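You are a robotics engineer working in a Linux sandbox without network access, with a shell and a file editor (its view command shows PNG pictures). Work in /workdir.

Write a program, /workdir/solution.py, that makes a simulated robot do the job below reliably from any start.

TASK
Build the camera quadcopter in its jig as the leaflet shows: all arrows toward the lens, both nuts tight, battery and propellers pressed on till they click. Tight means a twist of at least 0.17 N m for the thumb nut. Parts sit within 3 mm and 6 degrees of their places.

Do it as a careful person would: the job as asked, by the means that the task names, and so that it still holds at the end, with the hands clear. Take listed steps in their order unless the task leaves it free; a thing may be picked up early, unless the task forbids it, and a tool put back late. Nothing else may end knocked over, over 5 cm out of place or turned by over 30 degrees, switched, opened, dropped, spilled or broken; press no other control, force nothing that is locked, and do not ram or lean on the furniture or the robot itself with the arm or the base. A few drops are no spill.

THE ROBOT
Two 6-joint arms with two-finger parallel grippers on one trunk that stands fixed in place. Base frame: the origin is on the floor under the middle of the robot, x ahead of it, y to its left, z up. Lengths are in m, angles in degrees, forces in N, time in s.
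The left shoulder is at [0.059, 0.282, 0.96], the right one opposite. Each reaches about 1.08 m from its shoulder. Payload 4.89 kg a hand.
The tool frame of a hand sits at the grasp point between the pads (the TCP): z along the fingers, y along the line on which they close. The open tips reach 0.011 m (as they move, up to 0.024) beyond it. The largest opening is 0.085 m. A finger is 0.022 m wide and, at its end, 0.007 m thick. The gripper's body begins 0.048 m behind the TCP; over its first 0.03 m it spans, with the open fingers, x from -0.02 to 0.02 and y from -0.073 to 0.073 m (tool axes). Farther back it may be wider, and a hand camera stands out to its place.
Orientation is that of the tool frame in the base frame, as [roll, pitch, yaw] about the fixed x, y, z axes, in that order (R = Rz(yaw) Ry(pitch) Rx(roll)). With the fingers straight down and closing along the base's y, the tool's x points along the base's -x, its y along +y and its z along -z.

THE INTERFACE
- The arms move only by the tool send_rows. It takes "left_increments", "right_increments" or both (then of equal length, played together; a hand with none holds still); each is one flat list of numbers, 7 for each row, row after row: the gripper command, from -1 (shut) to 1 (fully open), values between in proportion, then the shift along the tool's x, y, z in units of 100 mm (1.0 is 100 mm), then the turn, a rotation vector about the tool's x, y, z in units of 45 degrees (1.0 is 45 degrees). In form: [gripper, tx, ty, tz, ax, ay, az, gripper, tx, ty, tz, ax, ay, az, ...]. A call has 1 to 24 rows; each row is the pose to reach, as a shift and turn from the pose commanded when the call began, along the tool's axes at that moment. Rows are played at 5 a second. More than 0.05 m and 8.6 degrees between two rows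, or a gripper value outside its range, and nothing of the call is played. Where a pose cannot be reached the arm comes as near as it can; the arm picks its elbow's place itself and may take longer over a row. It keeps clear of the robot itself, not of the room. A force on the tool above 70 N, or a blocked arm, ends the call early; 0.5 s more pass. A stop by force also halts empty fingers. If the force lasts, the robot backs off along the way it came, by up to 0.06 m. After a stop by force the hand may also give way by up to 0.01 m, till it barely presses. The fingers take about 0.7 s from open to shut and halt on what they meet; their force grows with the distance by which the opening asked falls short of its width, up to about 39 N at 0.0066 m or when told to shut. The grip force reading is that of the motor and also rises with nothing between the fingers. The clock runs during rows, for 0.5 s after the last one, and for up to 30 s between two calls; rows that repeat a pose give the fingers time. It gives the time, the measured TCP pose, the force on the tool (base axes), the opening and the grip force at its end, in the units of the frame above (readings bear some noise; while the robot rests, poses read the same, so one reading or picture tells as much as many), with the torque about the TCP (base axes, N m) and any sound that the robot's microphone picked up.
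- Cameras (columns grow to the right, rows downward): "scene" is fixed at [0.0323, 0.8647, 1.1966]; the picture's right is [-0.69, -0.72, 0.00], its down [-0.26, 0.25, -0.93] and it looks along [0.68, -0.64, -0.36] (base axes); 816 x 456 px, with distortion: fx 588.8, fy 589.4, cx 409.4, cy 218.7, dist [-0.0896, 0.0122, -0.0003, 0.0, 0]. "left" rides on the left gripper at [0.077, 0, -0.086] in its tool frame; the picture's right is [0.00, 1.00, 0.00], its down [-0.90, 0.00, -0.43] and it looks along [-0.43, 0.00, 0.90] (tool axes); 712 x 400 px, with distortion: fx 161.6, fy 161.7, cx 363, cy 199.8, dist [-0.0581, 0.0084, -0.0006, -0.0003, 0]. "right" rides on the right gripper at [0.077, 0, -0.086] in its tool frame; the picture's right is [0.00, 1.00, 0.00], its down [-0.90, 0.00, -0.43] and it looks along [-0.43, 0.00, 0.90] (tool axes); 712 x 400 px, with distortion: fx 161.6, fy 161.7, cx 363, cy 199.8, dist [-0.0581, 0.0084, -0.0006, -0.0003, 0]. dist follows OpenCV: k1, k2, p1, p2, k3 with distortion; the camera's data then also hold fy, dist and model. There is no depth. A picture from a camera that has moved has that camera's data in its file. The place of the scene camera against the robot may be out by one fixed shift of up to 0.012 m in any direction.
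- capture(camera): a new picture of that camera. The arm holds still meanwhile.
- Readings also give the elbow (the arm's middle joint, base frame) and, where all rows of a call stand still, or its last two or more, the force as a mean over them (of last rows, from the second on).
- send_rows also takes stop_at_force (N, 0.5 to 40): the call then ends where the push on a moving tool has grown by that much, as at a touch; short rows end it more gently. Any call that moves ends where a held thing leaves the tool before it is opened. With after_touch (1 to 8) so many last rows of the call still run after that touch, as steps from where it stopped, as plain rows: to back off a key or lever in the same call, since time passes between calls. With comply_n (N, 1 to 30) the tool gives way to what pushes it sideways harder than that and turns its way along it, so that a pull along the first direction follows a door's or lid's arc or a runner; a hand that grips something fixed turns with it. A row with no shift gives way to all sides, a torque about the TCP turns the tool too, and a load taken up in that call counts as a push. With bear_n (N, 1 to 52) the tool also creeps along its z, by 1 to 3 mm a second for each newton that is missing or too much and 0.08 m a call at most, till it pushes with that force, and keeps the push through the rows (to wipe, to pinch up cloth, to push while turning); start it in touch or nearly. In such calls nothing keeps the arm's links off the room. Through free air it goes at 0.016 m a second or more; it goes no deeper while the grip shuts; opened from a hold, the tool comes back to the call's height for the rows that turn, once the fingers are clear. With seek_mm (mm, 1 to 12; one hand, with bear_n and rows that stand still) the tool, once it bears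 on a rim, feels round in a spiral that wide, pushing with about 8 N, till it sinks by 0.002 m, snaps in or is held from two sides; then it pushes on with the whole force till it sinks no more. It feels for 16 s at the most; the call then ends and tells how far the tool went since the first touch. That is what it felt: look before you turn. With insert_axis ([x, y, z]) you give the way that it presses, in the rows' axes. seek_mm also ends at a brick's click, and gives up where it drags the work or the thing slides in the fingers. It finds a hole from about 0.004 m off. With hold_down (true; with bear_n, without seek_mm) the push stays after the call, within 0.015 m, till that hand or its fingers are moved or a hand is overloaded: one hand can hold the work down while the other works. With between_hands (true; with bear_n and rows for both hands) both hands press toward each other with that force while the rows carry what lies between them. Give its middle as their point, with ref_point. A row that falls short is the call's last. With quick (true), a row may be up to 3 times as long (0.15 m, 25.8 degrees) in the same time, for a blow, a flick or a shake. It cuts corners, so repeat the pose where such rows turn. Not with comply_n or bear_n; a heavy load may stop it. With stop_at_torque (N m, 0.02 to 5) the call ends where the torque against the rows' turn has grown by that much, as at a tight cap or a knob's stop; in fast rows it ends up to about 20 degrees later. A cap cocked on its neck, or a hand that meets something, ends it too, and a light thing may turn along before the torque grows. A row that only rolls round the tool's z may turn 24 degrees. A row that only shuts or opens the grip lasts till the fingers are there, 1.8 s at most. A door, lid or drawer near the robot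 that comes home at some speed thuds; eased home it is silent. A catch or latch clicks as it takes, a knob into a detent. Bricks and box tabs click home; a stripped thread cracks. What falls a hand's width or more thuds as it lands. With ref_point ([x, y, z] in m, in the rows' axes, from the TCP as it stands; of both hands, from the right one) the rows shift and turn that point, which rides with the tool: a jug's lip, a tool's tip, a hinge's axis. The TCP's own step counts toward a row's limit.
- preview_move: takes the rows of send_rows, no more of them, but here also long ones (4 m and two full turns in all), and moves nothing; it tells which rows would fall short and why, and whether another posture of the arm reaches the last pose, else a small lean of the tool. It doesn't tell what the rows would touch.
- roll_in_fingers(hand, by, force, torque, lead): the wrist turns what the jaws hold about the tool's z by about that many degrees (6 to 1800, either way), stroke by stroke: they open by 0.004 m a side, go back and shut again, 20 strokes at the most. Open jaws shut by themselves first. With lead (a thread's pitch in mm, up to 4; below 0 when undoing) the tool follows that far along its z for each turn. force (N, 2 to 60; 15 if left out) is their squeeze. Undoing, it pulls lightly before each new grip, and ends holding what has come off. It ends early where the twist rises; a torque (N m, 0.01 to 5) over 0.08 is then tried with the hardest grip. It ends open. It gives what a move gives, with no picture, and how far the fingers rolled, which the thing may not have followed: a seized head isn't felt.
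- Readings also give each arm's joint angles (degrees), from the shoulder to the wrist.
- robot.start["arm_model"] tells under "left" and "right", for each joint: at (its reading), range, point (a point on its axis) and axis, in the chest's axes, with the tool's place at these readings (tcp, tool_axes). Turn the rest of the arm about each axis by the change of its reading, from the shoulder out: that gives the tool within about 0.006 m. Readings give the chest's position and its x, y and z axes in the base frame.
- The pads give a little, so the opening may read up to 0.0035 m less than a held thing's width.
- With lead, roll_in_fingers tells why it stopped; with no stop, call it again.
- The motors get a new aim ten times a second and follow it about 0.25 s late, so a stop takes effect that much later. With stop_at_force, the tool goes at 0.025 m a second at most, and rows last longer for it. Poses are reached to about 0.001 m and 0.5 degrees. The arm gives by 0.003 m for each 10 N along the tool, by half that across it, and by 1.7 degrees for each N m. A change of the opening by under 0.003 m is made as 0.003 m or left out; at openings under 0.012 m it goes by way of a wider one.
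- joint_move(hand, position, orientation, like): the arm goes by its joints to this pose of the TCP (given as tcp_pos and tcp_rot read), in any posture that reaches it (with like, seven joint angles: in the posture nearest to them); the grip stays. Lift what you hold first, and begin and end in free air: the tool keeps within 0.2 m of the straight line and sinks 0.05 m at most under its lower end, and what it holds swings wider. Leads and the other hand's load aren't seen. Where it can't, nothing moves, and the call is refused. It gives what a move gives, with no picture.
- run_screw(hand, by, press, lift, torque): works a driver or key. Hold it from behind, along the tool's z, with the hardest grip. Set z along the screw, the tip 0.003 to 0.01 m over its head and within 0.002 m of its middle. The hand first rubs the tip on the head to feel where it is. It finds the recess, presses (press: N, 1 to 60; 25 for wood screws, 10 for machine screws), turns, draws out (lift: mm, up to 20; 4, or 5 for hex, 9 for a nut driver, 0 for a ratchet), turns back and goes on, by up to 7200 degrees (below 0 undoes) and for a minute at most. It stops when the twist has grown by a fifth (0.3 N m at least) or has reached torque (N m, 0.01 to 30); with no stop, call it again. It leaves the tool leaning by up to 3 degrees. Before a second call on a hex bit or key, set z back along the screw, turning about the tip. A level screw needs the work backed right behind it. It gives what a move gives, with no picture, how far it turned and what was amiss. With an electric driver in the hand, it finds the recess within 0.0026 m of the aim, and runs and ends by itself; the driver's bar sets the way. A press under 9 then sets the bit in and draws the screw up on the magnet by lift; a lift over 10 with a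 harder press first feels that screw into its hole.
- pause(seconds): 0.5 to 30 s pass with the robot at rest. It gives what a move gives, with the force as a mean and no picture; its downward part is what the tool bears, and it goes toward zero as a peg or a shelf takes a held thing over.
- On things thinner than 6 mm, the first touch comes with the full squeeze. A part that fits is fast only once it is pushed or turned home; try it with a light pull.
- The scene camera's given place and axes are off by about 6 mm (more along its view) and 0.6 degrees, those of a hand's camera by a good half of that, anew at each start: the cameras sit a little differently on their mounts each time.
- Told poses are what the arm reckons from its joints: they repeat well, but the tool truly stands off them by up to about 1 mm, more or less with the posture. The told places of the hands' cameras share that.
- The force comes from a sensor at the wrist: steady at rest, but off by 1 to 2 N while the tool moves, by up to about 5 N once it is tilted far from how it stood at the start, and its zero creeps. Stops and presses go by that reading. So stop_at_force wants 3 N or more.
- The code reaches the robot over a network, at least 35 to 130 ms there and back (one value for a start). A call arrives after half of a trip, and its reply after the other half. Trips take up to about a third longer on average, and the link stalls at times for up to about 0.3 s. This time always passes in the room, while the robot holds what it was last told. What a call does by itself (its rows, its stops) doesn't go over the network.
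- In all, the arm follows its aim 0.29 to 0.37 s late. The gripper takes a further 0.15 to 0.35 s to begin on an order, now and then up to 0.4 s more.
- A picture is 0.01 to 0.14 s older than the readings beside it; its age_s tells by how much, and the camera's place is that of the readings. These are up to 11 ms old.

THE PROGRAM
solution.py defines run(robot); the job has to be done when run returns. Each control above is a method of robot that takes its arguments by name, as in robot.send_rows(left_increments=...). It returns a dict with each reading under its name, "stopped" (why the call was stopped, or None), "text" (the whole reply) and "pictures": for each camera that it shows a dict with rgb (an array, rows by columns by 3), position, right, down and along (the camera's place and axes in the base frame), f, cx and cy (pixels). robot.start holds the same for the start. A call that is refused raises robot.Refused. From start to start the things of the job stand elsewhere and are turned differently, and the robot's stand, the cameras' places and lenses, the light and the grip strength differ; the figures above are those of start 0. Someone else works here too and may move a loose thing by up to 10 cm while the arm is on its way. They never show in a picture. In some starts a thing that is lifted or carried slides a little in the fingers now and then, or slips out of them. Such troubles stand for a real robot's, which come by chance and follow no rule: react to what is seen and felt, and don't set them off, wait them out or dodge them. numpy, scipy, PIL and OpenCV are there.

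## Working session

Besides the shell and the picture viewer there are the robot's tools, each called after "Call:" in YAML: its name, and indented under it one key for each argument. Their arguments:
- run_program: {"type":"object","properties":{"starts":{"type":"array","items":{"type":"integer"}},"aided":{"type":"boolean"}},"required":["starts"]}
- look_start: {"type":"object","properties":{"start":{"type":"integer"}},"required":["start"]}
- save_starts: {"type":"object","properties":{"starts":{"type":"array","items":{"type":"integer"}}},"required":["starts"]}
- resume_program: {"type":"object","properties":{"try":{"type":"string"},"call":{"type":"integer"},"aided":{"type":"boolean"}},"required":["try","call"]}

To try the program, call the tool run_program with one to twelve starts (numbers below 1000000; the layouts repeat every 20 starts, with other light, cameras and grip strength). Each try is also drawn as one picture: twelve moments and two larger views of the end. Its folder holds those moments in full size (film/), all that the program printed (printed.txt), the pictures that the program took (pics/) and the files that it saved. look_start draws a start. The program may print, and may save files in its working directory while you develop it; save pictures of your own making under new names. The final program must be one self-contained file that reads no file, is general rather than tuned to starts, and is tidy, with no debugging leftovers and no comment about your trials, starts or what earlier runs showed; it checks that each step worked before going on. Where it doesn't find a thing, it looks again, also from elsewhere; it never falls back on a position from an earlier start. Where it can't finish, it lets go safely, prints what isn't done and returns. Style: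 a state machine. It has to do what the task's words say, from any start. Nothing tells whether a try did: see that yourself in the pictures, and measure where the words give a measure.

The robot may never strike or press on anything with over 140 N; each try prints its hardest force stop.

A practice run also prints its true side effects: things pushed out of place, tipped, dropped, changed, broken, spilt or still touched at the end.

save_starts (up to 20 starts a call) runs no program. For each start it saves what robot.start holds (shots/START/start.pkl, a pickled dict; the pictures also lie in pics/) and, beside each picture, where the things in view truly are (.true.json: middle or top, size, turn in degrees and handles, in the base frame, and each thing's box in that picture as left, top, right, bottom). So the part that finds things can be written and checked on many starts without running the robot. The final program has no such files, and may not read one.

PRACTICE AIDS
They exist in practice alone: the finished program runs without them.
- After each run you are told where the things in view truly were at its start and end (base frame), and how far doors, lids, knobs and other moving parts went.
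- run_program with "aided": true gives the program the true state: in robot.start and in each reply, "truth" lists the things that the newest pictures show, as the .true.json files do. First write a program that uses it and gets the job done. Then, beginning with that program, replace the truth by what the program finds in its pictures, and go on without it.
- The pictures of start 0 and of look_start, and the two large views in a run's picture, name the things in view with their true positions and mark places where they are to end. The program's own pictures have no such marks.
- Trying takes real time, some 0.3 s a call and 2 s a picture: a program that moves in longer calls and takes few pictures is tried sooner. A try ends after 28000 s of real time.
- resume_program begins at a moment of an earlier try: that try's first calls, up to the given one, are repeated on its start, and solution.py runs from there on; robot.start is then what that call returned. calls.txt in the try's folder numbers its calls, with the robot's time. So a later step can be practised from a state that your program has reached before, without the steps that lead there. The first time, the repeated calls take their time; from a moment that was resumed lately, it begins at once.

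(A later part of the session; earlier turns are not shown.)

```bash
cd /workdir; grep -v -E '^(==|CHECK|down|shut|inspect|choose|above)' runs/009_start63/log.txt | grep -v "stop_at_force': 4} stopped in row [0-9]* (.* hand): F$" | tail -n +10 | sed -E 's/ +/ /g' | cut -c1-400 | awk '/^hold|^seat|^felt/{printf "%s ", $0; next} {print}'
```

```text
hold [ 0.93 0.42 -0.16 0.52 -0.36 -0.33] 0.5 seat [-0.57 0.42 0.21 -0.03 -0.06 0.15] 0.59 felt [-0.51 -0.16 0.58 0.07 -0.14 0.15] [0.1 0.6 1.1]  verify [-0.28 -0.03 -0.28 0.43 -0.2 0.17] 0.37
hold [-0.17 -0.1 -0.07 0.04 -1.55 0.02] 0.46 seat [ 0.17 1.04 0.42 -0.62 0.23 -0.26] 0.52 felt [ 0.13 -0.52 0.13 -0.15 -0.09 -0.27] [-0.4 0.4 1.4]  verify [-0.1 0.06 -0.9 -0.47 0.27 -0.34] 0.44
hold [-0.02 0.05 0.05 0.03 -1. -0.18] 0.4 seat [ 0.36 0.11 0.24 -0.1 0.02 -0.02] 0.42 felt [ 0.33 -0.11 0.49 0.15 -0.25 0.18] [-0.3 0.5 0.3]  verify [-0.28 -0.53 -0.34 -0.07 -0.6 0.04] 0.37
hold [ 0.45 0.06 0.36 0.37 -0.15 -0.01] 0.39 seat [ 0.12 -0.09 0.42 -0.07 -0.07 -0.12] 0.68 felt [ 0.49 -0.7 0.11 -0.01 -0.06 -0.1 ] [-0.1 0.2 0.4]  verify [ 0.38 -0.88 -0.79 -0.84 -0.29 -0.11] 0.4
hold [ 0.48 0.44 -0.54 0.67 0.1 -0.02] 0.53 seat [ 0.12 0.09 0.17 0.11 -0.02 0.23] 0.7 felt [-0.23 0.23 1.7 -0.08 -0.37 -0.14] [-0.4 0.1 1.5]   > 171 send_rows {'bear_n': 10, 'seek_mm': 3} the right tool went since the first touch: [-0.0034, -0.0018, 0.0064] | stops so far: 1, the hardest at 70 N | stopped in row 3 (right hand): the force on the tool passed its limit at 70 N (the readings are from after the stop); the commanded pose is now the measured one
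sought [-3.43 -1.37 8. 0.72 -0.18 -1.04] [-4.1 5. 1.8]
 > 172 send_rows {'stop_at_force': 4} stops so far: 1, the hardest at 70 N | stopped in row 4 (right hand): F
felt [-3.03 -1.17 8. 0.52 -0.08 -1.04] [-2. 2.5 1.2] verify [ 1.14 -1.3 0.98 0.47 -0.28 -0.2 ] 0.61
hold [ 1.27 0.2 -0.28 0.13 0.62 -0.33] 0.7 seat [ 0.07 -0.42 0.57 0.34 0.2 0.42] 0.58  > 192 send_rows {'stop_at_force': 4} stops so far: 1, the hardest at 70 N | stopped in row 18 (right hand): F
felt [ 0.64 -0.06 0.9 -0.07 0.02 0.09] [-0.4 0.3 1.7]  verify [ 0.83 -0.22 1.04 0.18 0.27 0.62] 0.77
hold [-0.96 -0.02 0.43 -0.07 11.97 0.04] 0.55 seat [ 1.34 -1.11 1.06 0.27 0.1 0.21] 0.53  > 214 send_rows {'stop_at_force': 4} stops so far: 1, the hardest at 70 N | stopped in row 9 (left hand): F
felt [-0.57 -0.21 -1.94 -0. -0.13 0.18] [-0.9 0.8 0.3]  verify [ 0.46 0.2 -0.15 0.8 -0.3 0.23] 0.5
hold [-0.1 0.03 -0.63 -0.22 0.17 -0.02] 0.66 seat [ 1.47 -0.43 0.39 0.19 0.48 0.59] 0.55  > 234 send_rows {'stop_at_force': 4} stops so far: 1, the hardest at 70 N | stopped in row 12 (left hand): F
felt [ 0.36 -0.13 1.07 0.12 0.09 0.1 ] [-0.4 0.7 0.5]  verify [-0.03 -0.14 1.66 1.44 1.81 0.54] 0.62
hold [-0.48 -0.01 0.14 0.12 -0.06 0.01] 0.7 seat [ 1.75 -0.46 0.67 0.19 0.47 0.36] 0.63  > 254 send_rows {'stop_at_force': 4} stops so far: 1, the hardest at 70 N | stopped in row 12 (left hand): F
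felt [-0.13 0.15 28.92 -0.28 -0.07 0.11] [0.1 0.8 0.5]   > 255 send_rows {'bear_n': 10, 'seek_mm': 3} the left tool went since the first touch: [-0.0003, 0.0, -0.0289] | stops so far: 1, the hardest at 70 N | stopped in row 3 (left hand): it sank and bears again, or is held from two sides; the commanded pose is now the measured one
sought [-0.43 0.15 -0.18 -0.02 0.05 0.11] [-0.4 0. 2.5]
 > 256 send_rows {'stop_at_force': 4} stops so far: 1, the hardest at 70 N | stopped in row 2 (left hand): F
felt [-0.23 0.05 -0.08 -0.02 0.05 0.11] [0.3 0.2 1.3] verify [-1.09 0.44 0.64 -0.44 -0.43 0.04] 0.54
hold [-0.85 -0.06 0.24 -0.03 0.33 0.01] 0.69 seat [ 1.56 -1.09 1.04 0.08 0.21 0.72] 0.54  > 277 send_rows {'stop_at_force': 4} stops so far: 1, the hardest at 70 N | stopped in row 7 (left hand): F
felt [ 0.26 0.1 -1.04 -0.36 0.22 -0.06] [-0.2 1.1 0.7]  verify [-0.7 0.19 0.79 0.16 -0.44 0.08] 0.41
hold [-0.3 0.19 -0.76 -0.68 -0.01 -0.01] 0.61 seat [ 1.31 -0.54 1.04 0.14 0.42 0.73] 0.56  > 298 send_rows {'stop_at_force': 4} stops so far: 1, the hardest at 70 N | stopped in row 6 (right hand): F
felt [-0.43 0.31 13.75 -0.27 0.17 0.06] [-0.6 0.7 -0.7]   > 299 send_rows {'bear_n': 10, 'seek_mm': 3} the right tool went since the first touch: [-0.0009, 0.0013, -0.0029] | stops so far: 1, the hardest at 70 N | stopped in row 3 (right hand): it sank and bears again, or is held from two sides; the commanded pose is now the measured one
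sought [-1.33 1.31 0.55 -0.67 -0.23 -1.54] [-0.3 -0.1 0.8]
 > 300 send_rows {'stop_at_force': 4} stops so far: 1, the hardest at 70 N | stopped in row 3 (right hand): F
felt [-0.93 0.81 0.55 -0.16 -0.13 -1.14] [0.2 0.9 0.1] verify [-0.92 0.74 0.05 -0.63 -0.38 -0.78] 0.6
hold [-0.38 -0. 0.18 -0.03 1.38 0.02] 0.74 seat [ 0.87 -0.59 0.59 0.13 0.25 -0.3 ] 0.66  > 321 send_rows {'stop_at_force': 4} stops so far: 1, the hardest at 70 N | stopped in row 6 (left hand): F
felt [-0. -0.31 10.28 0.06 -0.12 0.27] [0.3 1.5 0.6]   > 322 roll_in_fingers {'hand': 'left', 'by': 1800, 'lead': 1, 'torque': 0.25} stops so far: 1, the hardest at 70 N | fingers rolled: 150.0 | strokes: 2 | stopped: the grip shut on nothing
rolled [-0.7 2.89 12.18 -0.29 0.13 30.06] 0.0 [0.1 0. 1.6]
 > 323 roll_in_fingers {'hand': 'left', 'by': 1800, 'lead': 1, 'torque': 0.25} stops so far: 1, the hardest at 70 N | fingers rolled: 0.0 | strokes: 0 | stopped: the jaws are shut, and hold nothing
rolled [-0.8 2.89 12.18 -0.29 0.13 30.06] 0.0 [-0.1 -0.1 2. ]
 > 324 roll_in_fingers {'hand': 'left', 'by': 1800, 'lead': 1, 'torque': 0.25} stops so far: 1, the hardest at 70 N | fingers rolled: 0.0 | strokes: 0 | stopped: the jaws are shut, and hold nothing
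rolled [-0.8 2.89 12.18 -0.29 0.13 30.06] 0.0 [0. 0.5 0.2]
 > 325 roll_in_fingers {'hand': 'left', 'by': 1800, 'lead': 1, 'torque': 0.25} stops so far: 1, the hardest at 70 N | fingers rolled: 0.0 | strokes: 0 | stopped: the jaws are shut, and hold nothing
rolled [-0.8 2.89 12.18 -0.29 0.13 30.06] 0.0 [-0.1 0.2 0.2]
verify [-0.44 0.55 6.06 0.2 2.37 -1.06] 0.73
hold [-0.72 0.27 0.07 -0.15 0.27 0.02] 0.74 seat [-0.03 0.22 1.03 0.03 0.19 0.2 ] 0.56  > 346 send_rows {'stop_at_force': 4} stops so far: 1, the hardest at 70 N | stopped in row 11 (right hand): F
felt [ 0.49 0.35 5. 0.16 -0.2 0.26] [-0.1 0.5 0.1]   > 347 roll_in_fingers {'hand': 'right', 'by': 1800, 'lead': 1, 'torque': 0.25} stops so far: 1, the hardest at 70 N | fingers rolled: 1060.0 | strokes: 7
rolled [-1.0000e-02 8.5000e-01 2.5000e+00 -2.8000e-01 -7.8000e-01 -1.5943e+02] 36.8 [-1.2 0.1 -0.3]
 > 348 roll_in_fingers {'hand': 'right', 'by': 1800, 'lead': 1, 'torque': 0.25} stops so far: 1, the hardest at 70 N | fingers rolled: 900.0 | strokes: 6
rolled [ 0.49 0.35 0.7 -0.35 -1.09 -159.43] 36.1 [-0.7 0.4 0.5]
verify [ 0.25 -0.08 1.65 1.53 0.82 1.15] 0.68
hold [ 0.35 0.17 -0.54 -0.03 1.03 -0.06] 0.62 seat [ 0.06 0.08 0.84 0.14 0.21 -0.17] 0.56  > 368 send_rows {'stop_at_force': 4} stops so far: 1, the hardest at 70 N | stopped in row 5 (right hand): F
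felt [ 0.02 -0.01 6.89 0.19 0.01 -0.09] [0.4 0.5 1.5]   > 369 send_rows {'stop_at_force': 6} stops so far: 1, the hardest at 70 N | stopped in row 11 (right hand): F
pushed 6 [-0.08 -0.11 6.39 0.19 0.01 -0.19] [0. 0.3 2.5]
 > 370 send_rows {'stop_at_force': 8} stops so far: 1, the hardest at 70 N | stopped in row 12 (right hand): F
pushed 8 [ 0.02 0.09 6.19 0.19 0.01 -0.09] [-0.1 0.3 2.7]
 > 371 send_rows {'stop_at_force': 10} stops so far: 1, the hardest at 70 N | stopped in row 18 (right hand): F
pushed 10 [-0.08 0.29 4.19 -0.41 -0.08 -0.1 ] [0. 0.7 1.8]
verify [ 0.47 0.11 3.22 0.56 -2.13 0.08] 0.6
hold [-0.26 0.15 -0.27 0.26 -0.83 -0.35] 0.7 seat [-1.68 1.67 -0.01 0.03 0. -2.11] 0.57  > 392 send_rows {'stop_at_force': 4} stops so far: 1, the hardest at 70 N | stopped in row 12 (left hand): F
felt [-0.01 -0.25 0.23 0.17 -0. -0.19] [-0.3 0.4 1.4]   > 393 send_rows {'stop_at_force': 6} stops so far: 1, the hardest at 70 N | stopped in row 7 (left hand): F
pushed 6 [ 0.19 -0.35 0.23 0.17 -0. -0.19] [-0.2 0.3 1.5]
 > 394 send_rows {'stop_at_force': 8} stops so far: 1, the hardest at 70 N | stopped in row 10 (left hand): F
pushed 8 [ 0.39 -0.35 0.13 -0.04 -0.07 0.21] [-0.3 0.5 1.4]
 > 395 send_rows {'stop_at_force': 10} stops so far: 1, the hardest at 70 N | stopped in row 11 (left hand): F
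pushed 10 [ 0.49 -0.45 0.13 -0.04 -0.07 0.21] [-0.3 0.6 1.2]
verify [ 0.6 -0.56 0.36 2.04 1.49 0.55] 0.75
hold [-0.53 -0.08 -0.06 -0.02 -0.25 0.17] 0.66 seat [ 0.44 -1.03 -0.24 -0.01 -0. 0.77] 0.75 felt [ 0.01 -0.39 -0.56 0.13 -0.05 0.04] [-0.5 1.2 3.8]   > 416 send_rows {'stop_at_force': 6} stops so far: 1, the hardest at 70 N | stopped in row 8 (left hand): F
pushed 6 [ 0.11 -0.29 -0.46 0.06 0.02 -0.06] [-0.4 0.7 1.5]
 > 417 send_rows {'stop_at_force': 8} stops so far: 1, the hardest at 70 N | stopped in row 12 (left hand): F
pushed 8 [ 0.11 -0.09 -0.56 0.06 0.02 0.04] [0. 0.4 1.5]
 > 418 send_rows {'stop_at_force': 10} stops so far: 1, the hardest at 70 N | stopped in row 11 (left hand): F
pushed 10 [ 0.71 -0.69 -0.56 0.13 0.09 -0.06] [-0.4 1.2 2. ]
verify [ 0.07 -0.29 0.05 1.24 -0.89 -0.25] 0.61
hold [-0.16 0.02 0.07 -0.15 -0.07 0.07] 0.67 seat [-0.01 -0.56 -0.29 -0.02 -0.01 0.09] 0.7  > 438 send_rows {'stop_at_force': 4} stops so far: 1, the hardest at 70 N | stopped in row 13 (left hand): F
felt [ 0.23 0.26 -0.24 0.03 0.06 0.09] [-0.3 0.8 1. ]   > 439 send_rows {'stop_at_force': 6} stops so far: 1, the hardest at 70 N | stopped in row 8 (left hand): F
pushed 6 [ 0.33 0.26 -0.24 0.03 0.06 0.09] [-0.2 0.6 1.1]
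 > 440 send_rows {'stop_at_force': 8} stops so far: 1, the hardest at 70 N | stopped in row 9 (left hand): F
pushed 8 [ 0.13 0.06 -0.24 0.03 0.06 -0.41] [-0.3 0.7 1.5]
 > 441 send_rows {'stop_at_force': 10} stops so far: 1, the hardest at 70 N | stopped in row 12 (left hand): F
pushed 10 [ 0.03 -0.04 -0.24 0.1 -0.01 0.09] [-0.5 0.7 1.4]
verify [-0.35 -0.71 0.39 0.31 -0.12 0.34] 0.71
hold [ 0.07 -0.2 -0.26 0.31 -0.76 0.2 ] 0.65 seat [-1.31 -0.54 -0.14 -0.02 -0. 0.77] 0.56  > 461 send_rows {'stop_at_force': 4} stops so far: 1, the hardest at 70 N | stopped in row 12 (left hand): F
felt [ 0.18 0.05 -0.15 0.04 -0.25 0.23] [-0.7 0.4 1.6]   > 462 send_rows {'stop_at_force': 6} stops so far: 1, the hardest at 70 N | stopped in row 8 (left hand): F
pushed 6 [ 0.48 0.15 -0.05 -0.17 0.1 0.23] [-0.1 0.5 1.5]
 > 463 send_rows {'stop_at_force': 8} stops so far: 1, the hardest at 70 N | stopped in row 9 (left hand): F
pushed 8 [ 0.28 0.05 -0.15 -0.17 -0.18 0.23] [-0.3 0.4 1.1]
 > 464 send_rows {'stop_at_force': 10} stops so far: 1, the hardest at 70 N | stopped in row 11 (left hand): F
pushed 10 [-0.02 -0.25 -0.25 0.04 0.04 -0.27] [-0.5 0.7 1. ]
verify [-0.09 -0.01 -0.7 0.08 0.17 -0.56] 0.62
```

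View /workdir/runs/009_start68/film.png

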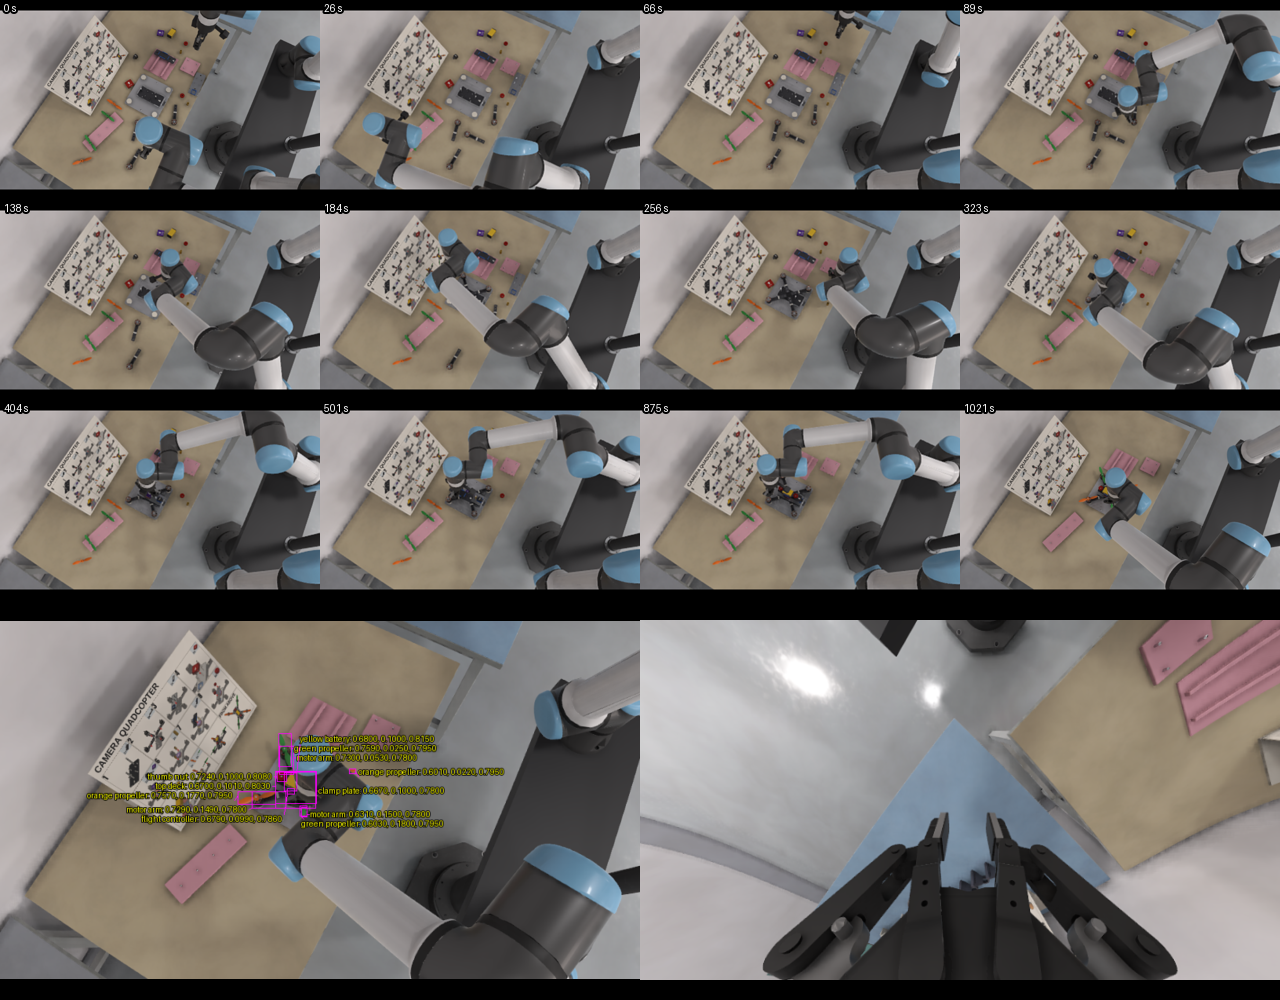

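```bash
cd /workdir && ls && wc -l dev/src/*.py dev/exp/*.py
```

```text
dev
pics
runs
shots
solution.py
start0
   85 dev/src/a_geometry.py
  187 dev/src/b_solids.py
   39 dev/src/c_hand_shape.py
  155 dev/src/c_models.py
  247 dev/src/d_edges.py
  167 dev/src/e_search.py
   67 dev/src/f_jig.py
  128 dev/src/g_motion.py
  125 dev/src/h_world.py
  158 dev/src/i_plan.py
  172 dev/src/j_look.py
  112 dev/src/k_job.py
   13 dev/exp/first.py
   47 dev/exp/harness.py
   36 dev/exp/survey.py
   15 dev/exp/x1.py
 1753 total
```

```bash
cd /workdir && cat dev/src/a_geometry.py dev/src/b_solids.py dev/src/c_hand_shape.py dev/src/c_models.py
```

```text
import copy
import functools
import itertools

import cv2
import numpy as np
from scipy import ndimage
from scipy.spatial import ConvexHull
from scipy.spatial.transform import Rotation

MM = 0.001
X, Y, Z = np.eye(3)


# ---------------------------------------------------------------- geometry

def unit(v):
    v = np.asarray(v, float)
    return v / np.maximum(np.linalg.norm(v, axis=-1, keepdims=True), 1e-12)


def cross(a, b):
    return a[..., [1, 2, 0]] * b[..., [2, 0, 1]] - a[..., [2, 0, 1]] * b[..., [1, 2, 0]]


def turn(axis, degrees):
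    return Rotation.from_rotvec(unit(axis) * np.radians(degrees)).as_matrix()


def rotvec(rotation):
    return Rotation.from_matrix(rotation).as_rotvec()


def frame(rotation=None, origin=(0, 0, 0)):
    pose = np.eye(4)
    if rotation is not None:
        pose[:3, :3] = rotation
    pose[:3, 3] = origin
    return pose


def inverse(pose):
    return frame(pose[:3, :3].T, -pose[:3, :3].T @ pose[:3, 3])


def apply(pose, points):
    return np.asarray(points) @ pose[:3, :3].T + pose[:3, 3]


def shifted(pose, by):
    return frame(pose[:3, :3], pose[:3, 3] + by)


def nudged(pose, step):
    """The pose after a shift (step[:3]) and a turn about its own origin (step[3:])."""
    return frame(Rotation.from_rotvec(step[3:]).as_matrix() @ pose[:3, :3], pose[:3, 3] + step[:3])


def difference(pose, start):
    """The step that nudges start into pose."""
    return np.r_[pose[:3, 3] - start[:3, 3], rotvec(pose[:3, :3] @ start[:3, :3].T)]


def angle_between(a, b):
    return float(np.degrees(np.arccos(np.clip(unit(a) @ unit(b), -1, 1))))


def align(a, b):
    """The smallest rotation that takes direction a to direction b."""
    axis = np.cross(unit(a), unit(b))
    if np.linalg.norm(axis) < 1e-9:
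        axis = np.cross(a, X if abs(unit(a)[0]) < 0.9 else Y)
    return turn(axis, angle_between(a, b))


def heading(pose):
    return float(np.degrees(np.arctan2(pose[1, 0], pose[0, 0])))


def tilt(pose):
    return angle_between(pose[:3, 2], Z)


def wrap(degrees):
    return (degrees + 180) % 360 - 180
from a_geometry import *  # DEV


# ---------------------------------------------------------------- solids that models are made of

class Solid:
    """A convex piece of a model, with the edges that a picture can show of it."""

    def __init__(self, vertices, colour, side_colour=None, axis=Z, bevel=0.0):
        self.vertices, self.colour, self.axis, self.bevel = vertices, colour, axis, bevel
        self.side_colour = side_colour or colour
        planes = ConvexHull(vertices).equations
        self.planes = planes[np.unique(np.round(planes * [1e3, 1e3, 1e3, 1e6]), axis=0, return_index=True)[1]]
        self.face_kind = np.rint(self.planes[:, :3] @ axis).astype(int)
        self.low, self.high = vertices.min(0), vertices.max(0)
        self.centre = (self.low + self.high) / 2
        self.radius = np.linalg.norm(vertices - self.centre, axis=1).max()
        self.rims = np.zeros((0, 12))
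        self.wall = None
        self.is_mark = False

    def moved(self, pose):
        rotation = pose[:3, :3]
        solid = Solid(apply(pose, self.vertices), self.colour, self.side_colour, rotation @ self.axis, self.bevel)
        solid.rims = (self.rims.reshape(-1, 3) @ rotation.T).reshape(-1, 12) + np.r_[pose[:3, 3], np.zeros(9)]
        solid.wall, solid.is_mark = self.wall and (*self.wall[:3], pose @ self.wall[3]), self.is_mark
        return solid

    def hit(self, eye, rays):
        """Distance along each unit ray to this solid (inf where it misses), and the face met."""
        slope = rays @ self.planes[:, :3].T
        height = self.planes[:, :3] @ eye + self.planes[:, 3]
        slope[np.abs(slope) < 1e-12] = 1e-12
        crossing = -height / slope
        entry = np.where(slope < 0, crossing, -np.inf)
        face = entry.argmax(1)
        near = entry[np.arange(len(rays)), face]
        far = np.where(slope > 0, crossing, np.inf).min(1)
        return np.where((near < far) & (near > 0), near, np.inf), self.face_kind[face]

    def gap(self, points):
        """A lower bound of each point's distance from this solid, below zero inside it."""
        return (points @ self.planes[:, :3].T + self.planes[:, 3]).max(1)

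    def edges(self, eye):
        """Rows of point, tangent and the two faces' normals: the rims and the wall's outline."""
        if self.wall is None:
            return self.rims
        outline, low, high, place = self.wall
        spot = apply(inverse(place), eye)[:2]
        ahead, spokes = outline.mean(0) - spot, outline - spot
        bearing = np.arctan2(ahead[0] * spokes[:, 1] - ahead[1] * spokes[:, 0], spokes @ ahead)
        if np.ptp(bearing) > np.pi * 0.9:
            return self.rims
        count = max(1, int((high - low) / (1.2 * MM)))
        levels = low + (np.arange(count) + 0.5) / count * (high - low)
        points = np.array([[*outline[i], z] for i in (bearing.argmin(), bearing.argmax()) for z in levels])
        rows = np.zeros((len(points), 12))
        rows[:, :3], rows[:, 3:6] = apply(place, points), self.axis
        return np.vstack([self.rims, rows])


def spaced(outline, step):
    """Evenly spaced points along a closed outline, with the direction at each."""
    sides = np.roll(outline, -1, 0) - outline
    ends = np.cumsum(np.linalg.norm(sides, axis=1))
    count = max(12, int(ends[-1] / step))
    along = (np.arange(count) + 0.5) / count * ends[-1]
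    index = np.searchsorted(ends, along)
    direction = unit(sides[index])
    return outline[index] + sides[index] - direction * (ends[index] - along)[:, None], direction


def prism(outline, low, high, colour, side_colour=None, edges="tbw", bevel=0.0, place=None, step=1.5):
    """An anticlockwise outline drawn up along z (mm). edges: t(op rim), b(ottom rim), w(all)."""
    outline, low, high = np.asarray(outline, float) * MM, low * MM, high * MM
    place = np.eye(4) if place is None else place
    coarse = cv2.approxPolyDP((outline / MM).astype(np.float32), 0.12, True)[:, 0].astype(float) * MM
    corners = np.array([[x, y, z] for x, y in coarse for z in (low, high)])
    solid = Solid(apply(place, corners), colour, side_colour, place[:3, 2], bevel * MM)
    points, direction = spaced(outline, step * MM)
    for letter, level, up in (("t", high, 1), ("b", low, -1)):
        if letter in edges:
            rows = np.zeros((len(points), 4, 3))
            rows[:, 0, :2], rows[:, 0, 2], rows[:, 1, :2] = points, level, direction
            rows[:, 2, :2], rows[:, 3, 2] = direction[:, ::-1] * [1, -1], up
            rows = rows @ place[:3, :3].T
            rows[:, 0] += place[:3, 3]
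            solid.rims = np.vstack([solid.rims, rows.reshape(-1, 12)])
    if "w" in edges:
        solid.wall = outline, low, high, place
    return solid


def circle(x, y, radius):
    angles = np.linspace(0, 2 * np.pi, 48, endpoint=False)
    return np.c_[x + radius * np.cos(angles), y + radius * np.sin(angles)]


def oblong(x0, x1, y0, y1, corner=0.0):
    (x0, x1), (y0, y1) = sorted((x0, x1)), sorted((y0, y1))
    centres = [(x1 - corner, y1 - corner), (x0 + corner, y1 - corner),
               (x0 + corner, y0 + corner), (x1 - corner, y0 + corner)]
    sweep = np.linspace(0, np.pi / 2, 6 if corner else 1)
    return np.array([[x + corner * np.cos(a), y + corner * np.sin(a)]
                     for i, (x, y) in enumerate(centres) for a in sweep + i * np.pi / 2])


def mark(outline, level, colour, facing=1, edges=True, place=None):
    """Something flat on a face: print, or the mouth of a hole."""
    low, high = sorted((level, level + 0.03 * facing))
    solid = prism(outline, low, high, colour, edges="tb"[facing < 0] if edges else "", place=place, step=0.9)
    solid.is_mark = True
    return solid


def arrow(tail, neck, tip, stem, head, level):
    return [mark(oblong(tail, neck + 0.3, -stem, stem), level, "white"),
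            mark([(neck, -head), (tip, 0), (neck, head)], level, "white")]


def lump(points, colour):
    return Solid(np.asarray(points, float) * MM, colour)


class Model:
    """A rigid thing, made of convex solids."""

    def __init__(self, solids):
        self.solids = solids
        self.bulk = [s for s in solids if not s.is_mark]
        self.vertices = np.vstack([s.vertices for s in self.bulk])
        self.centres = np.array([s.centre for s in solids])
        self.radii = np.array([s.radius for s in solids])
        self.centre = (self.vertices.min(0) + self.vertices.max(0)) / 2
        self.radius = np.linalg.norm(self.vertices - self.centre, axis=1).max()
        self.core = np.vstack([s.centre + share * (s.vertices[::1 + len(s.vertices) // 9] - s.centre)
                               for s in self.bulk for share in (0.25, 0.65)])
        self.two_tone = np.array([s.is_mark or s.colour != s.side_colour for s in solids])
        self.palette = np.array([[s.colour, s.side_colour, s.colour] for s in solids] + [[""] * 3])

    def cast(self, eye, rays):
        """For unit rays in the model's frame: distance, solid (-1: none) and kind of face met first."""
        depth = np.full(len(rays), np.inf)
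        which, face = np.full(len(rays), -1), np.zeros(len(rays), int)
        offsets = self.centres - eye
        close = (offsets ** 2).sum(1) - (rays @ offsets.T) ** 2 < self.radii ** 2
        for i in np.flatnonzero(close.any(0)):
            rows = np.flatnonzero(close[:, i])
            distance, kind = self.solids[i].hit(eye, rays[rows])
            nearer = distance < depth[rows]
            rows = rows[nearer]
            depth[rows], which[rows], face[rows] = distance[nearer], i, kind[nearer]
        return depth, which, face

    def colours(self, which, face):
        return self.palette[which, face + 1]

    def edges(self, eye):
        """All edge rows as seen from the eye, and the solid that each belongs to."""
        rows = [s.edges(eye) for s in self.solids]
        return np.vstack(rows), np.repeat(np.arange(len(rows)), [len(r) for r in rows])

    def gap(self, points):
        """A lower bound of each point's distance from the model."""
        return np.min([s.gap(points) for s in self.bulk], axis=0)

    def nearest(self, points, enough):
        """The least gap between the model and any of the points, counted up to enough."""
        least = enough
        for solid in self.bulk if len(points) else ():
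            close = points[((points > solid.low - max(least, 0)) & (points < solid.high + max(least, 0))).all(1)]
            least = min(least, solid.gap(close).min(initial=least))
        return least

    def skin(self):
        """Points all over the model's surface."""
        step = max(2 * MM, self.radius / 45)
        points = []
        for solid in self.bulk:
            for a, b, c in solid.vertices[ConvexHull(solid.vertices).simplices]:
                count = int(np.linalg.norm([b - a, c - b, a - c], axis=1).max() / step * 1.5) + 1
                i, j = np.triu_indices(count + 1)
                points.append(a + np.outer(i, b - a) / count + np.outer(count - j, c - a) / count)
        points = np.vstack(points)
        return points[np.unique(np.round(points / step), axis=0, return_index=True)[1]]
from b_solids import *  # DEV


# ---------------------------------------------------------------- the shape of a hand

FULL_OPENING = 85 * MM
DOWN = np.diag([-1.0, 1.0, -1.0])
CAMERA = frame(turn(Y, -25.5) @ turn(Z, 90), (77 * MM, 0, -86 * MM))


def tip_reach(opening):
    """How far the fingertips stand beyond the TCP at this opening."""
    return (11 + 57 * (np.sqrt(1 - ((opening / MM / 2 - 5.1) / 57) ** 2) - 0.755)) * MM


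@functools.lru_cache(maxsize=None)
def hand_shape(millimetres):
    """The gripper and its camera in the tool frame, at an opening in whole millimetres."""
    w, tip = millimetres / 2, tip_reach(millimetres * MM) / MM
    swing = np.radians(46) * (1 - millimetres / 85)
    crank = np.array([30.6 + 32 * np.cos(swing - 0.13), -83.5 + 32 * np.sin(swing - 0.13)])
    sections = [(11.2, [(w, tip), (w + 7.5, tip), (w + 8.5, tip - 18), (w + 8.5, tip - 38), (w, tip - 38)]),
                (8.5, [(w + 7, tip - 9), (w + 12, tip - 13), (w + 15, tip - 40), (w + 7, tip - 40)]),
                (14, [(w + 1, tip - 39), (w + 13, tip - 37), (w + 30, tip - 45), (w + 32, tip - 54), (w + 1, tip - 50)]),
                (14, [(w + 32, tip - 49), (w + 10, tip - 49), crank + (8, 2), crank + (3, -8), (25, -90)]),
                (20, [(w + 1, tip - 41), (w + 12, tip - 39), (w + 15, tip - 46), (21, -80), (6, -80)])]
    solids = [lump([(x, side * y, z) for x in (-half, half) for y, z in outline], "hand")
              for side in (-1, 1) for half, outline in sections]
    solids.append(lump([(x * i, y * j, z) for i in (-1, 1) for j in (-1, 1)
                        for x, y, z in ((20, 24, -48), (26, 34, -78), (38, 42, -105))], "hand"))
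    return Model(solids)


WRIST = Model([prism(circle(0, 0, 45), -300, -100, "hand", edges=""),
               lump([(x, y, z) for x in (35, 98) for y in (-22, 22) for z in (-125, -80)], "hand")])


def hand_bodies(tool, opening):
    return [(hand_shape(int(round(min(opening, FULL_OPENING) / MM))), tool), (WRIST, tool)]
from c_hand_shape import *  # DEV


# ---------------------------------------------------------------- the kit (mm; +x toward the lens, +z up)

CORNERS = [(1, 1), (-1, 1), (-1, -1), (1, -1)]
STUD, MOTOR = 44, 110


def pin(x, y, radius, low, high):
    return prism(circle(x, y, radius)[::6], low, high, "metal", edges="")


def jig_model():
    solids = [prism(oblong(-100, 100, -100, 100, 12.4), 0, 6, "grey", step=6),
              prism(oblong(-60, 84, -32.5, 32.5), 6, 14, "grey", edges=""),
              prism(oblong(-56, 80, -28.3, 28.3, 5), 14, 18, "dark", edges="t", step=3),
              *arrow(58.2, 65.6, 74, 2.55, 7.1, 18)]
    for side in (-1, 1):
        solids += [prism(oblong(x0, x1, 28.5 * side, 32.5 * side), 14, 21, "grey", edges="")
                   for x0, x1 in ((51, 79), (-60, -48))]
        solids += [prism(oblong(12 + 68.3 * side, 12 + 72.3 * side, -21, 21), 14, 21, "grey", edges=""),
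                   pin(STUD * side, 0, 3, 18, 72)]
    for i, j in CORNERS:
        solids.append(prism(circle(77.78 * i, 77.78 * j, 14), 6, 18, "white", step=2))
        solids += [pin(r * i * 0.7071, r * j * 0.7071, 2.3, 18, 27.5) for r in (20, 36)]
    return Model(solids)


def arm_model():
    return Model([prism(oblong(13.3, 100, -7.9, 7.9, 1.5), 0, 10.3, "dark", bevel=0.4),
                  prism(circle(MOTOR, 0, 15.5), 0, 10.3, "dark", bevel=0.4),
                  prism(circle(MOTOR, 0, 14.7), 10.3, 27.5, "dark", edges="tw"),
                  prism(oblong(52.4, 59.6, -8.45, 8.45), 9.7, 11.1, "white", edges="t", step=1),
                  mark(circle(20, 0, 2.55), 10.3, "hole"), mark(circle(36, 0, 2.55), 10.3, "hole"),
                  pin(MOTOR, 0, 13, 27.5, 29), pin(MOTOR, 0, 5, 29, 31), pin(MOTOR, 0, 2.5, 31, 44)])


def clamp_model():
    walls = [oblong(53, 79.1, 10.7, 13.3), oblong(53, 79.1, -13.3, -10.7),
             oblong(53, 55.6, -13.3, 13.3), oblong(76.5, 79.1, -13.3, 13.3)]
    return Model([prism(oblong(-56, 80, -28.1, 28.1, 6.5), 0, 3, "grey", "metal", edges="t", step=2),
                  *[mark(circle(STUD * side, 0, 3.15), 3, "hole") for side in (-1, 1)],
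                  *[prism(wall, 3, 11.2, "blue", bevel=0.5) for wall in walls],
                  *[pin(15.25 * i, 15.25 * j, 1.65, 3, 24) for i, j in CORNERS]])


def board_model(colour):
    return Model([prism(oblong(-20.1, 20.1, -20.1, 20.1, 3.5), 0, 9.3, colour, bevel=0.3),
                  *[mark(circle(15.25 * i, 15.25 * j, 1.85), 9.3, "hole") for i, j in CORNERS],
                  *arrow(-3.9, 3.7, 12.7, 2.8, 7.7, 9.3)])


def camera_model():
    lens = frame(turn(Y, 90), (0, 0, 13.7 * MM))
    return Model([prism(oblong(-9.75, 9.75, -9.8, 9.8, 1.2), 0, 22, "dark", bevel=1, step=1),
                  prism(circle(0, 0, 5), 9.75, 13.8, "dark", place=lens, edges="w"),
                  prism(circle(0, 0, 6.5), 13.8, 20.1, "dark", place=lens, bevel=0.5, step=1)])


def ring_model(radius, height, bore, colour, edges):
    return Model([prism(circle(0, 0, radius), 0, height, colour, edges=edges, bevel=0.3, step=1),
                  mark(circle(0, 0, bore), height, "hole"), mark(circle(0, 0, bore), 0, "hole", facing=-1)])


def deck_model():
    solids = [prism(oblong(-56, 73.6, -18.2, 18.2, 6), 0, 3.2, "dark", step=2, bevel=0.3),
              *arrow(59.1, 64.4, 71.1, 2.1, 6, 3.2)]
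    for side in (-1, 1):
        solids += [mark(circle(STUD * side, 0, 3.2), 3.2, "hole"),
                   prism(oblong(-17.6, 17.6, 15.2 * side, 18.3 * side), 3.2, 11.2, "blue", bevel=0.7),
                   prism(oblong(29.5 * side, 32.6 * side, -10.8, 10.8), 3.2, 7, "blue", bevel=0.7)]
    return Model(solids)


def battery_model():
    return Model([prism(oblong(-24.5, 24.5, -14.6, 14.6), 0, 22.7, "yellow", bevel=1),
                  *[prism(oblong(24.5 * side, 28.2 * side, -14.6, 14.6), 0, 22.7, "dark", bevel=1) for side in (-1, 1)]])


def propeller_model(colour, hand):
    # Along a blade: the radius, then how far aside and how high its leading and its trailing edge lie.
    stations = [(6.5, 3.3, 6.7, -2.6, 3.3), (12, 4.9, 7.1, -3.9, 3.2), (18, 7.2, 7.6, -5.8, 2.8), (25, 8.2, 7.6, -6.9, 2.5),
                (33, 7.6, 7.2, -6.5, 3), (41, 6.2, 6.4, -5.4, 3.7), (47, 4.4, 5.9, -4.1, 4.3), (51.3, 1, 5, -1, 5)]
    solids = [prism(circle(0, 0, 7), 0, 13, colour, step=1),
              mark(circle(0, 0, 2.55), 13, "hole"), mark(circle(0, 0, 2.55), 0, "hole", facing=-1)]
    for side in (-1, 1):
        chords = np.array([[(r * side, y1 * side * hand, z1), (r * side, y2 * side * hand, z2)]
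                           for r, y1, z1, y2, z2 in stations])
        for inner, outer in itertools.pairwise(chords):
            piece = lump([point + lift * Z for point in (*inner, *outer) for lift in (-0.3, 0.3)], colour)
            piece.rims = np.array([np.r_[(a + (b - a) * share) * MM, unit(b - a), np.zeros(6)]
                                   for a, b in zip(inner, outer) for share in (1 / 6, 1 / 2, 5 / 6)])
            solids.append(piece)
    return Model(solids)


def tray_model(length, width, height, pins=(), rails=()):
    return Model([prism(oblong(-length, length, -width, width), 0, height, "pink", step=5, bevel=0.5),
                  *[pin(x, y, 2.5, height, 15) for x, y in pins],
                  *[prism(oblong(-70, 70, y - 5, y + 5), height, 13, "pink", edges="") for y in rails]])


JIG = jig_model()
LEAFLET = Model([lump([(x, y, z) for y in (-216, 216) for x, z in ((5, 0), (-85, 270), (-195, 0))], "white")])
UNSEEN = Model([lump([(x, y, z) for y in (-300, 300) for x, z in ((-140, 0), (-210, 270), (-400, 0))], "white")])


class Kind:
    """One sort of thing: how many there are, after what turn it looks the same, and how else it may lie."""

    def __init__(self, name, model, count=1, period=360, rests=(), square=False):
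        self.name, self.model, self.count, self.period = name, model, count, period
        self.rests = [np.eye(3), *rests]
        self.spins = range(0, 360, period or 20)
        self.lookalikes = [frame(turn(Z, yaw)) for yaw in range(0, 360, 90 if square else 360)]


class Thing:
    """A model at a pose."""

    def __init__(self, model, pose, kind=None):
        self.model, self.pose, self.kind = model, pose, kind
        self.quality, self.placed = 1.0, (None, None)

    @property
    def centre(self):
        return apply(self.pose, self.model.centre)

    @property
    def skin(self):
        if self.placed[0] is not self.pose:
            self.placed = self.pose, apply(self.pose, self.model.skin)
        return self.placed[1]

    def gap(self, points):
        return self.model.gap(apply(inverse(self.pose), points))


ON_SIDE, ASLANT = turn(X, 90), turn(X, 45)
TRAYS = [Kind("propeller board", tray_model(114, 33.7, 8, pins=[(x, 0) for x in (-84, -28, 28, 84)]), period=180),
         Kind("plate rest", tray_model(74, 74, 4, rails=(-35, 35)), period=180),
         Kind("hardware board", tray_model(44.7, 44.7, 8, pins=[(28 * i, 28 * j) for i, j in CORNERS]), period=90)]
ARM = Kind("motor arm", arm_model(), 4)
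CLAMP = Kind("clamp plate", clamp_model())
DECK = Kind("top deck", deck_model())
BATTERY = Kind("battery", battery_model(), period=180)
SPEED = Kind("speed controller", board_model("red"), square=True)
FLIGHT = Kind("flight controller", board_model("purple"), square=True)
GREEN = Kind("green propeller", propeller_model("green", 1), 2, 180, [ON_SIDE])
ORANGE = Kind("orange propeller", propeller_model("orange", -1), 2, 180, [ON_SIDE])
NUT = Kind("thumb nut", ring_model(12, 14, 3.1, "red", "tw"), 2, 0, [ASLANT])
SLEEVE = Kind("spacer sleeve", ring_model(6.35, 26.3, 3.15, "yellow", "tbw"), 2, 0, [ON_SIDE])
LENS = Kind("flight camera", camera_model(), square=True)
PARTS = [ARM, CLAMP, DECK, BATTERY, SPEED, FLIGHT, GREEN, ORANGE, NUT, SLEEVE, LENS]
```

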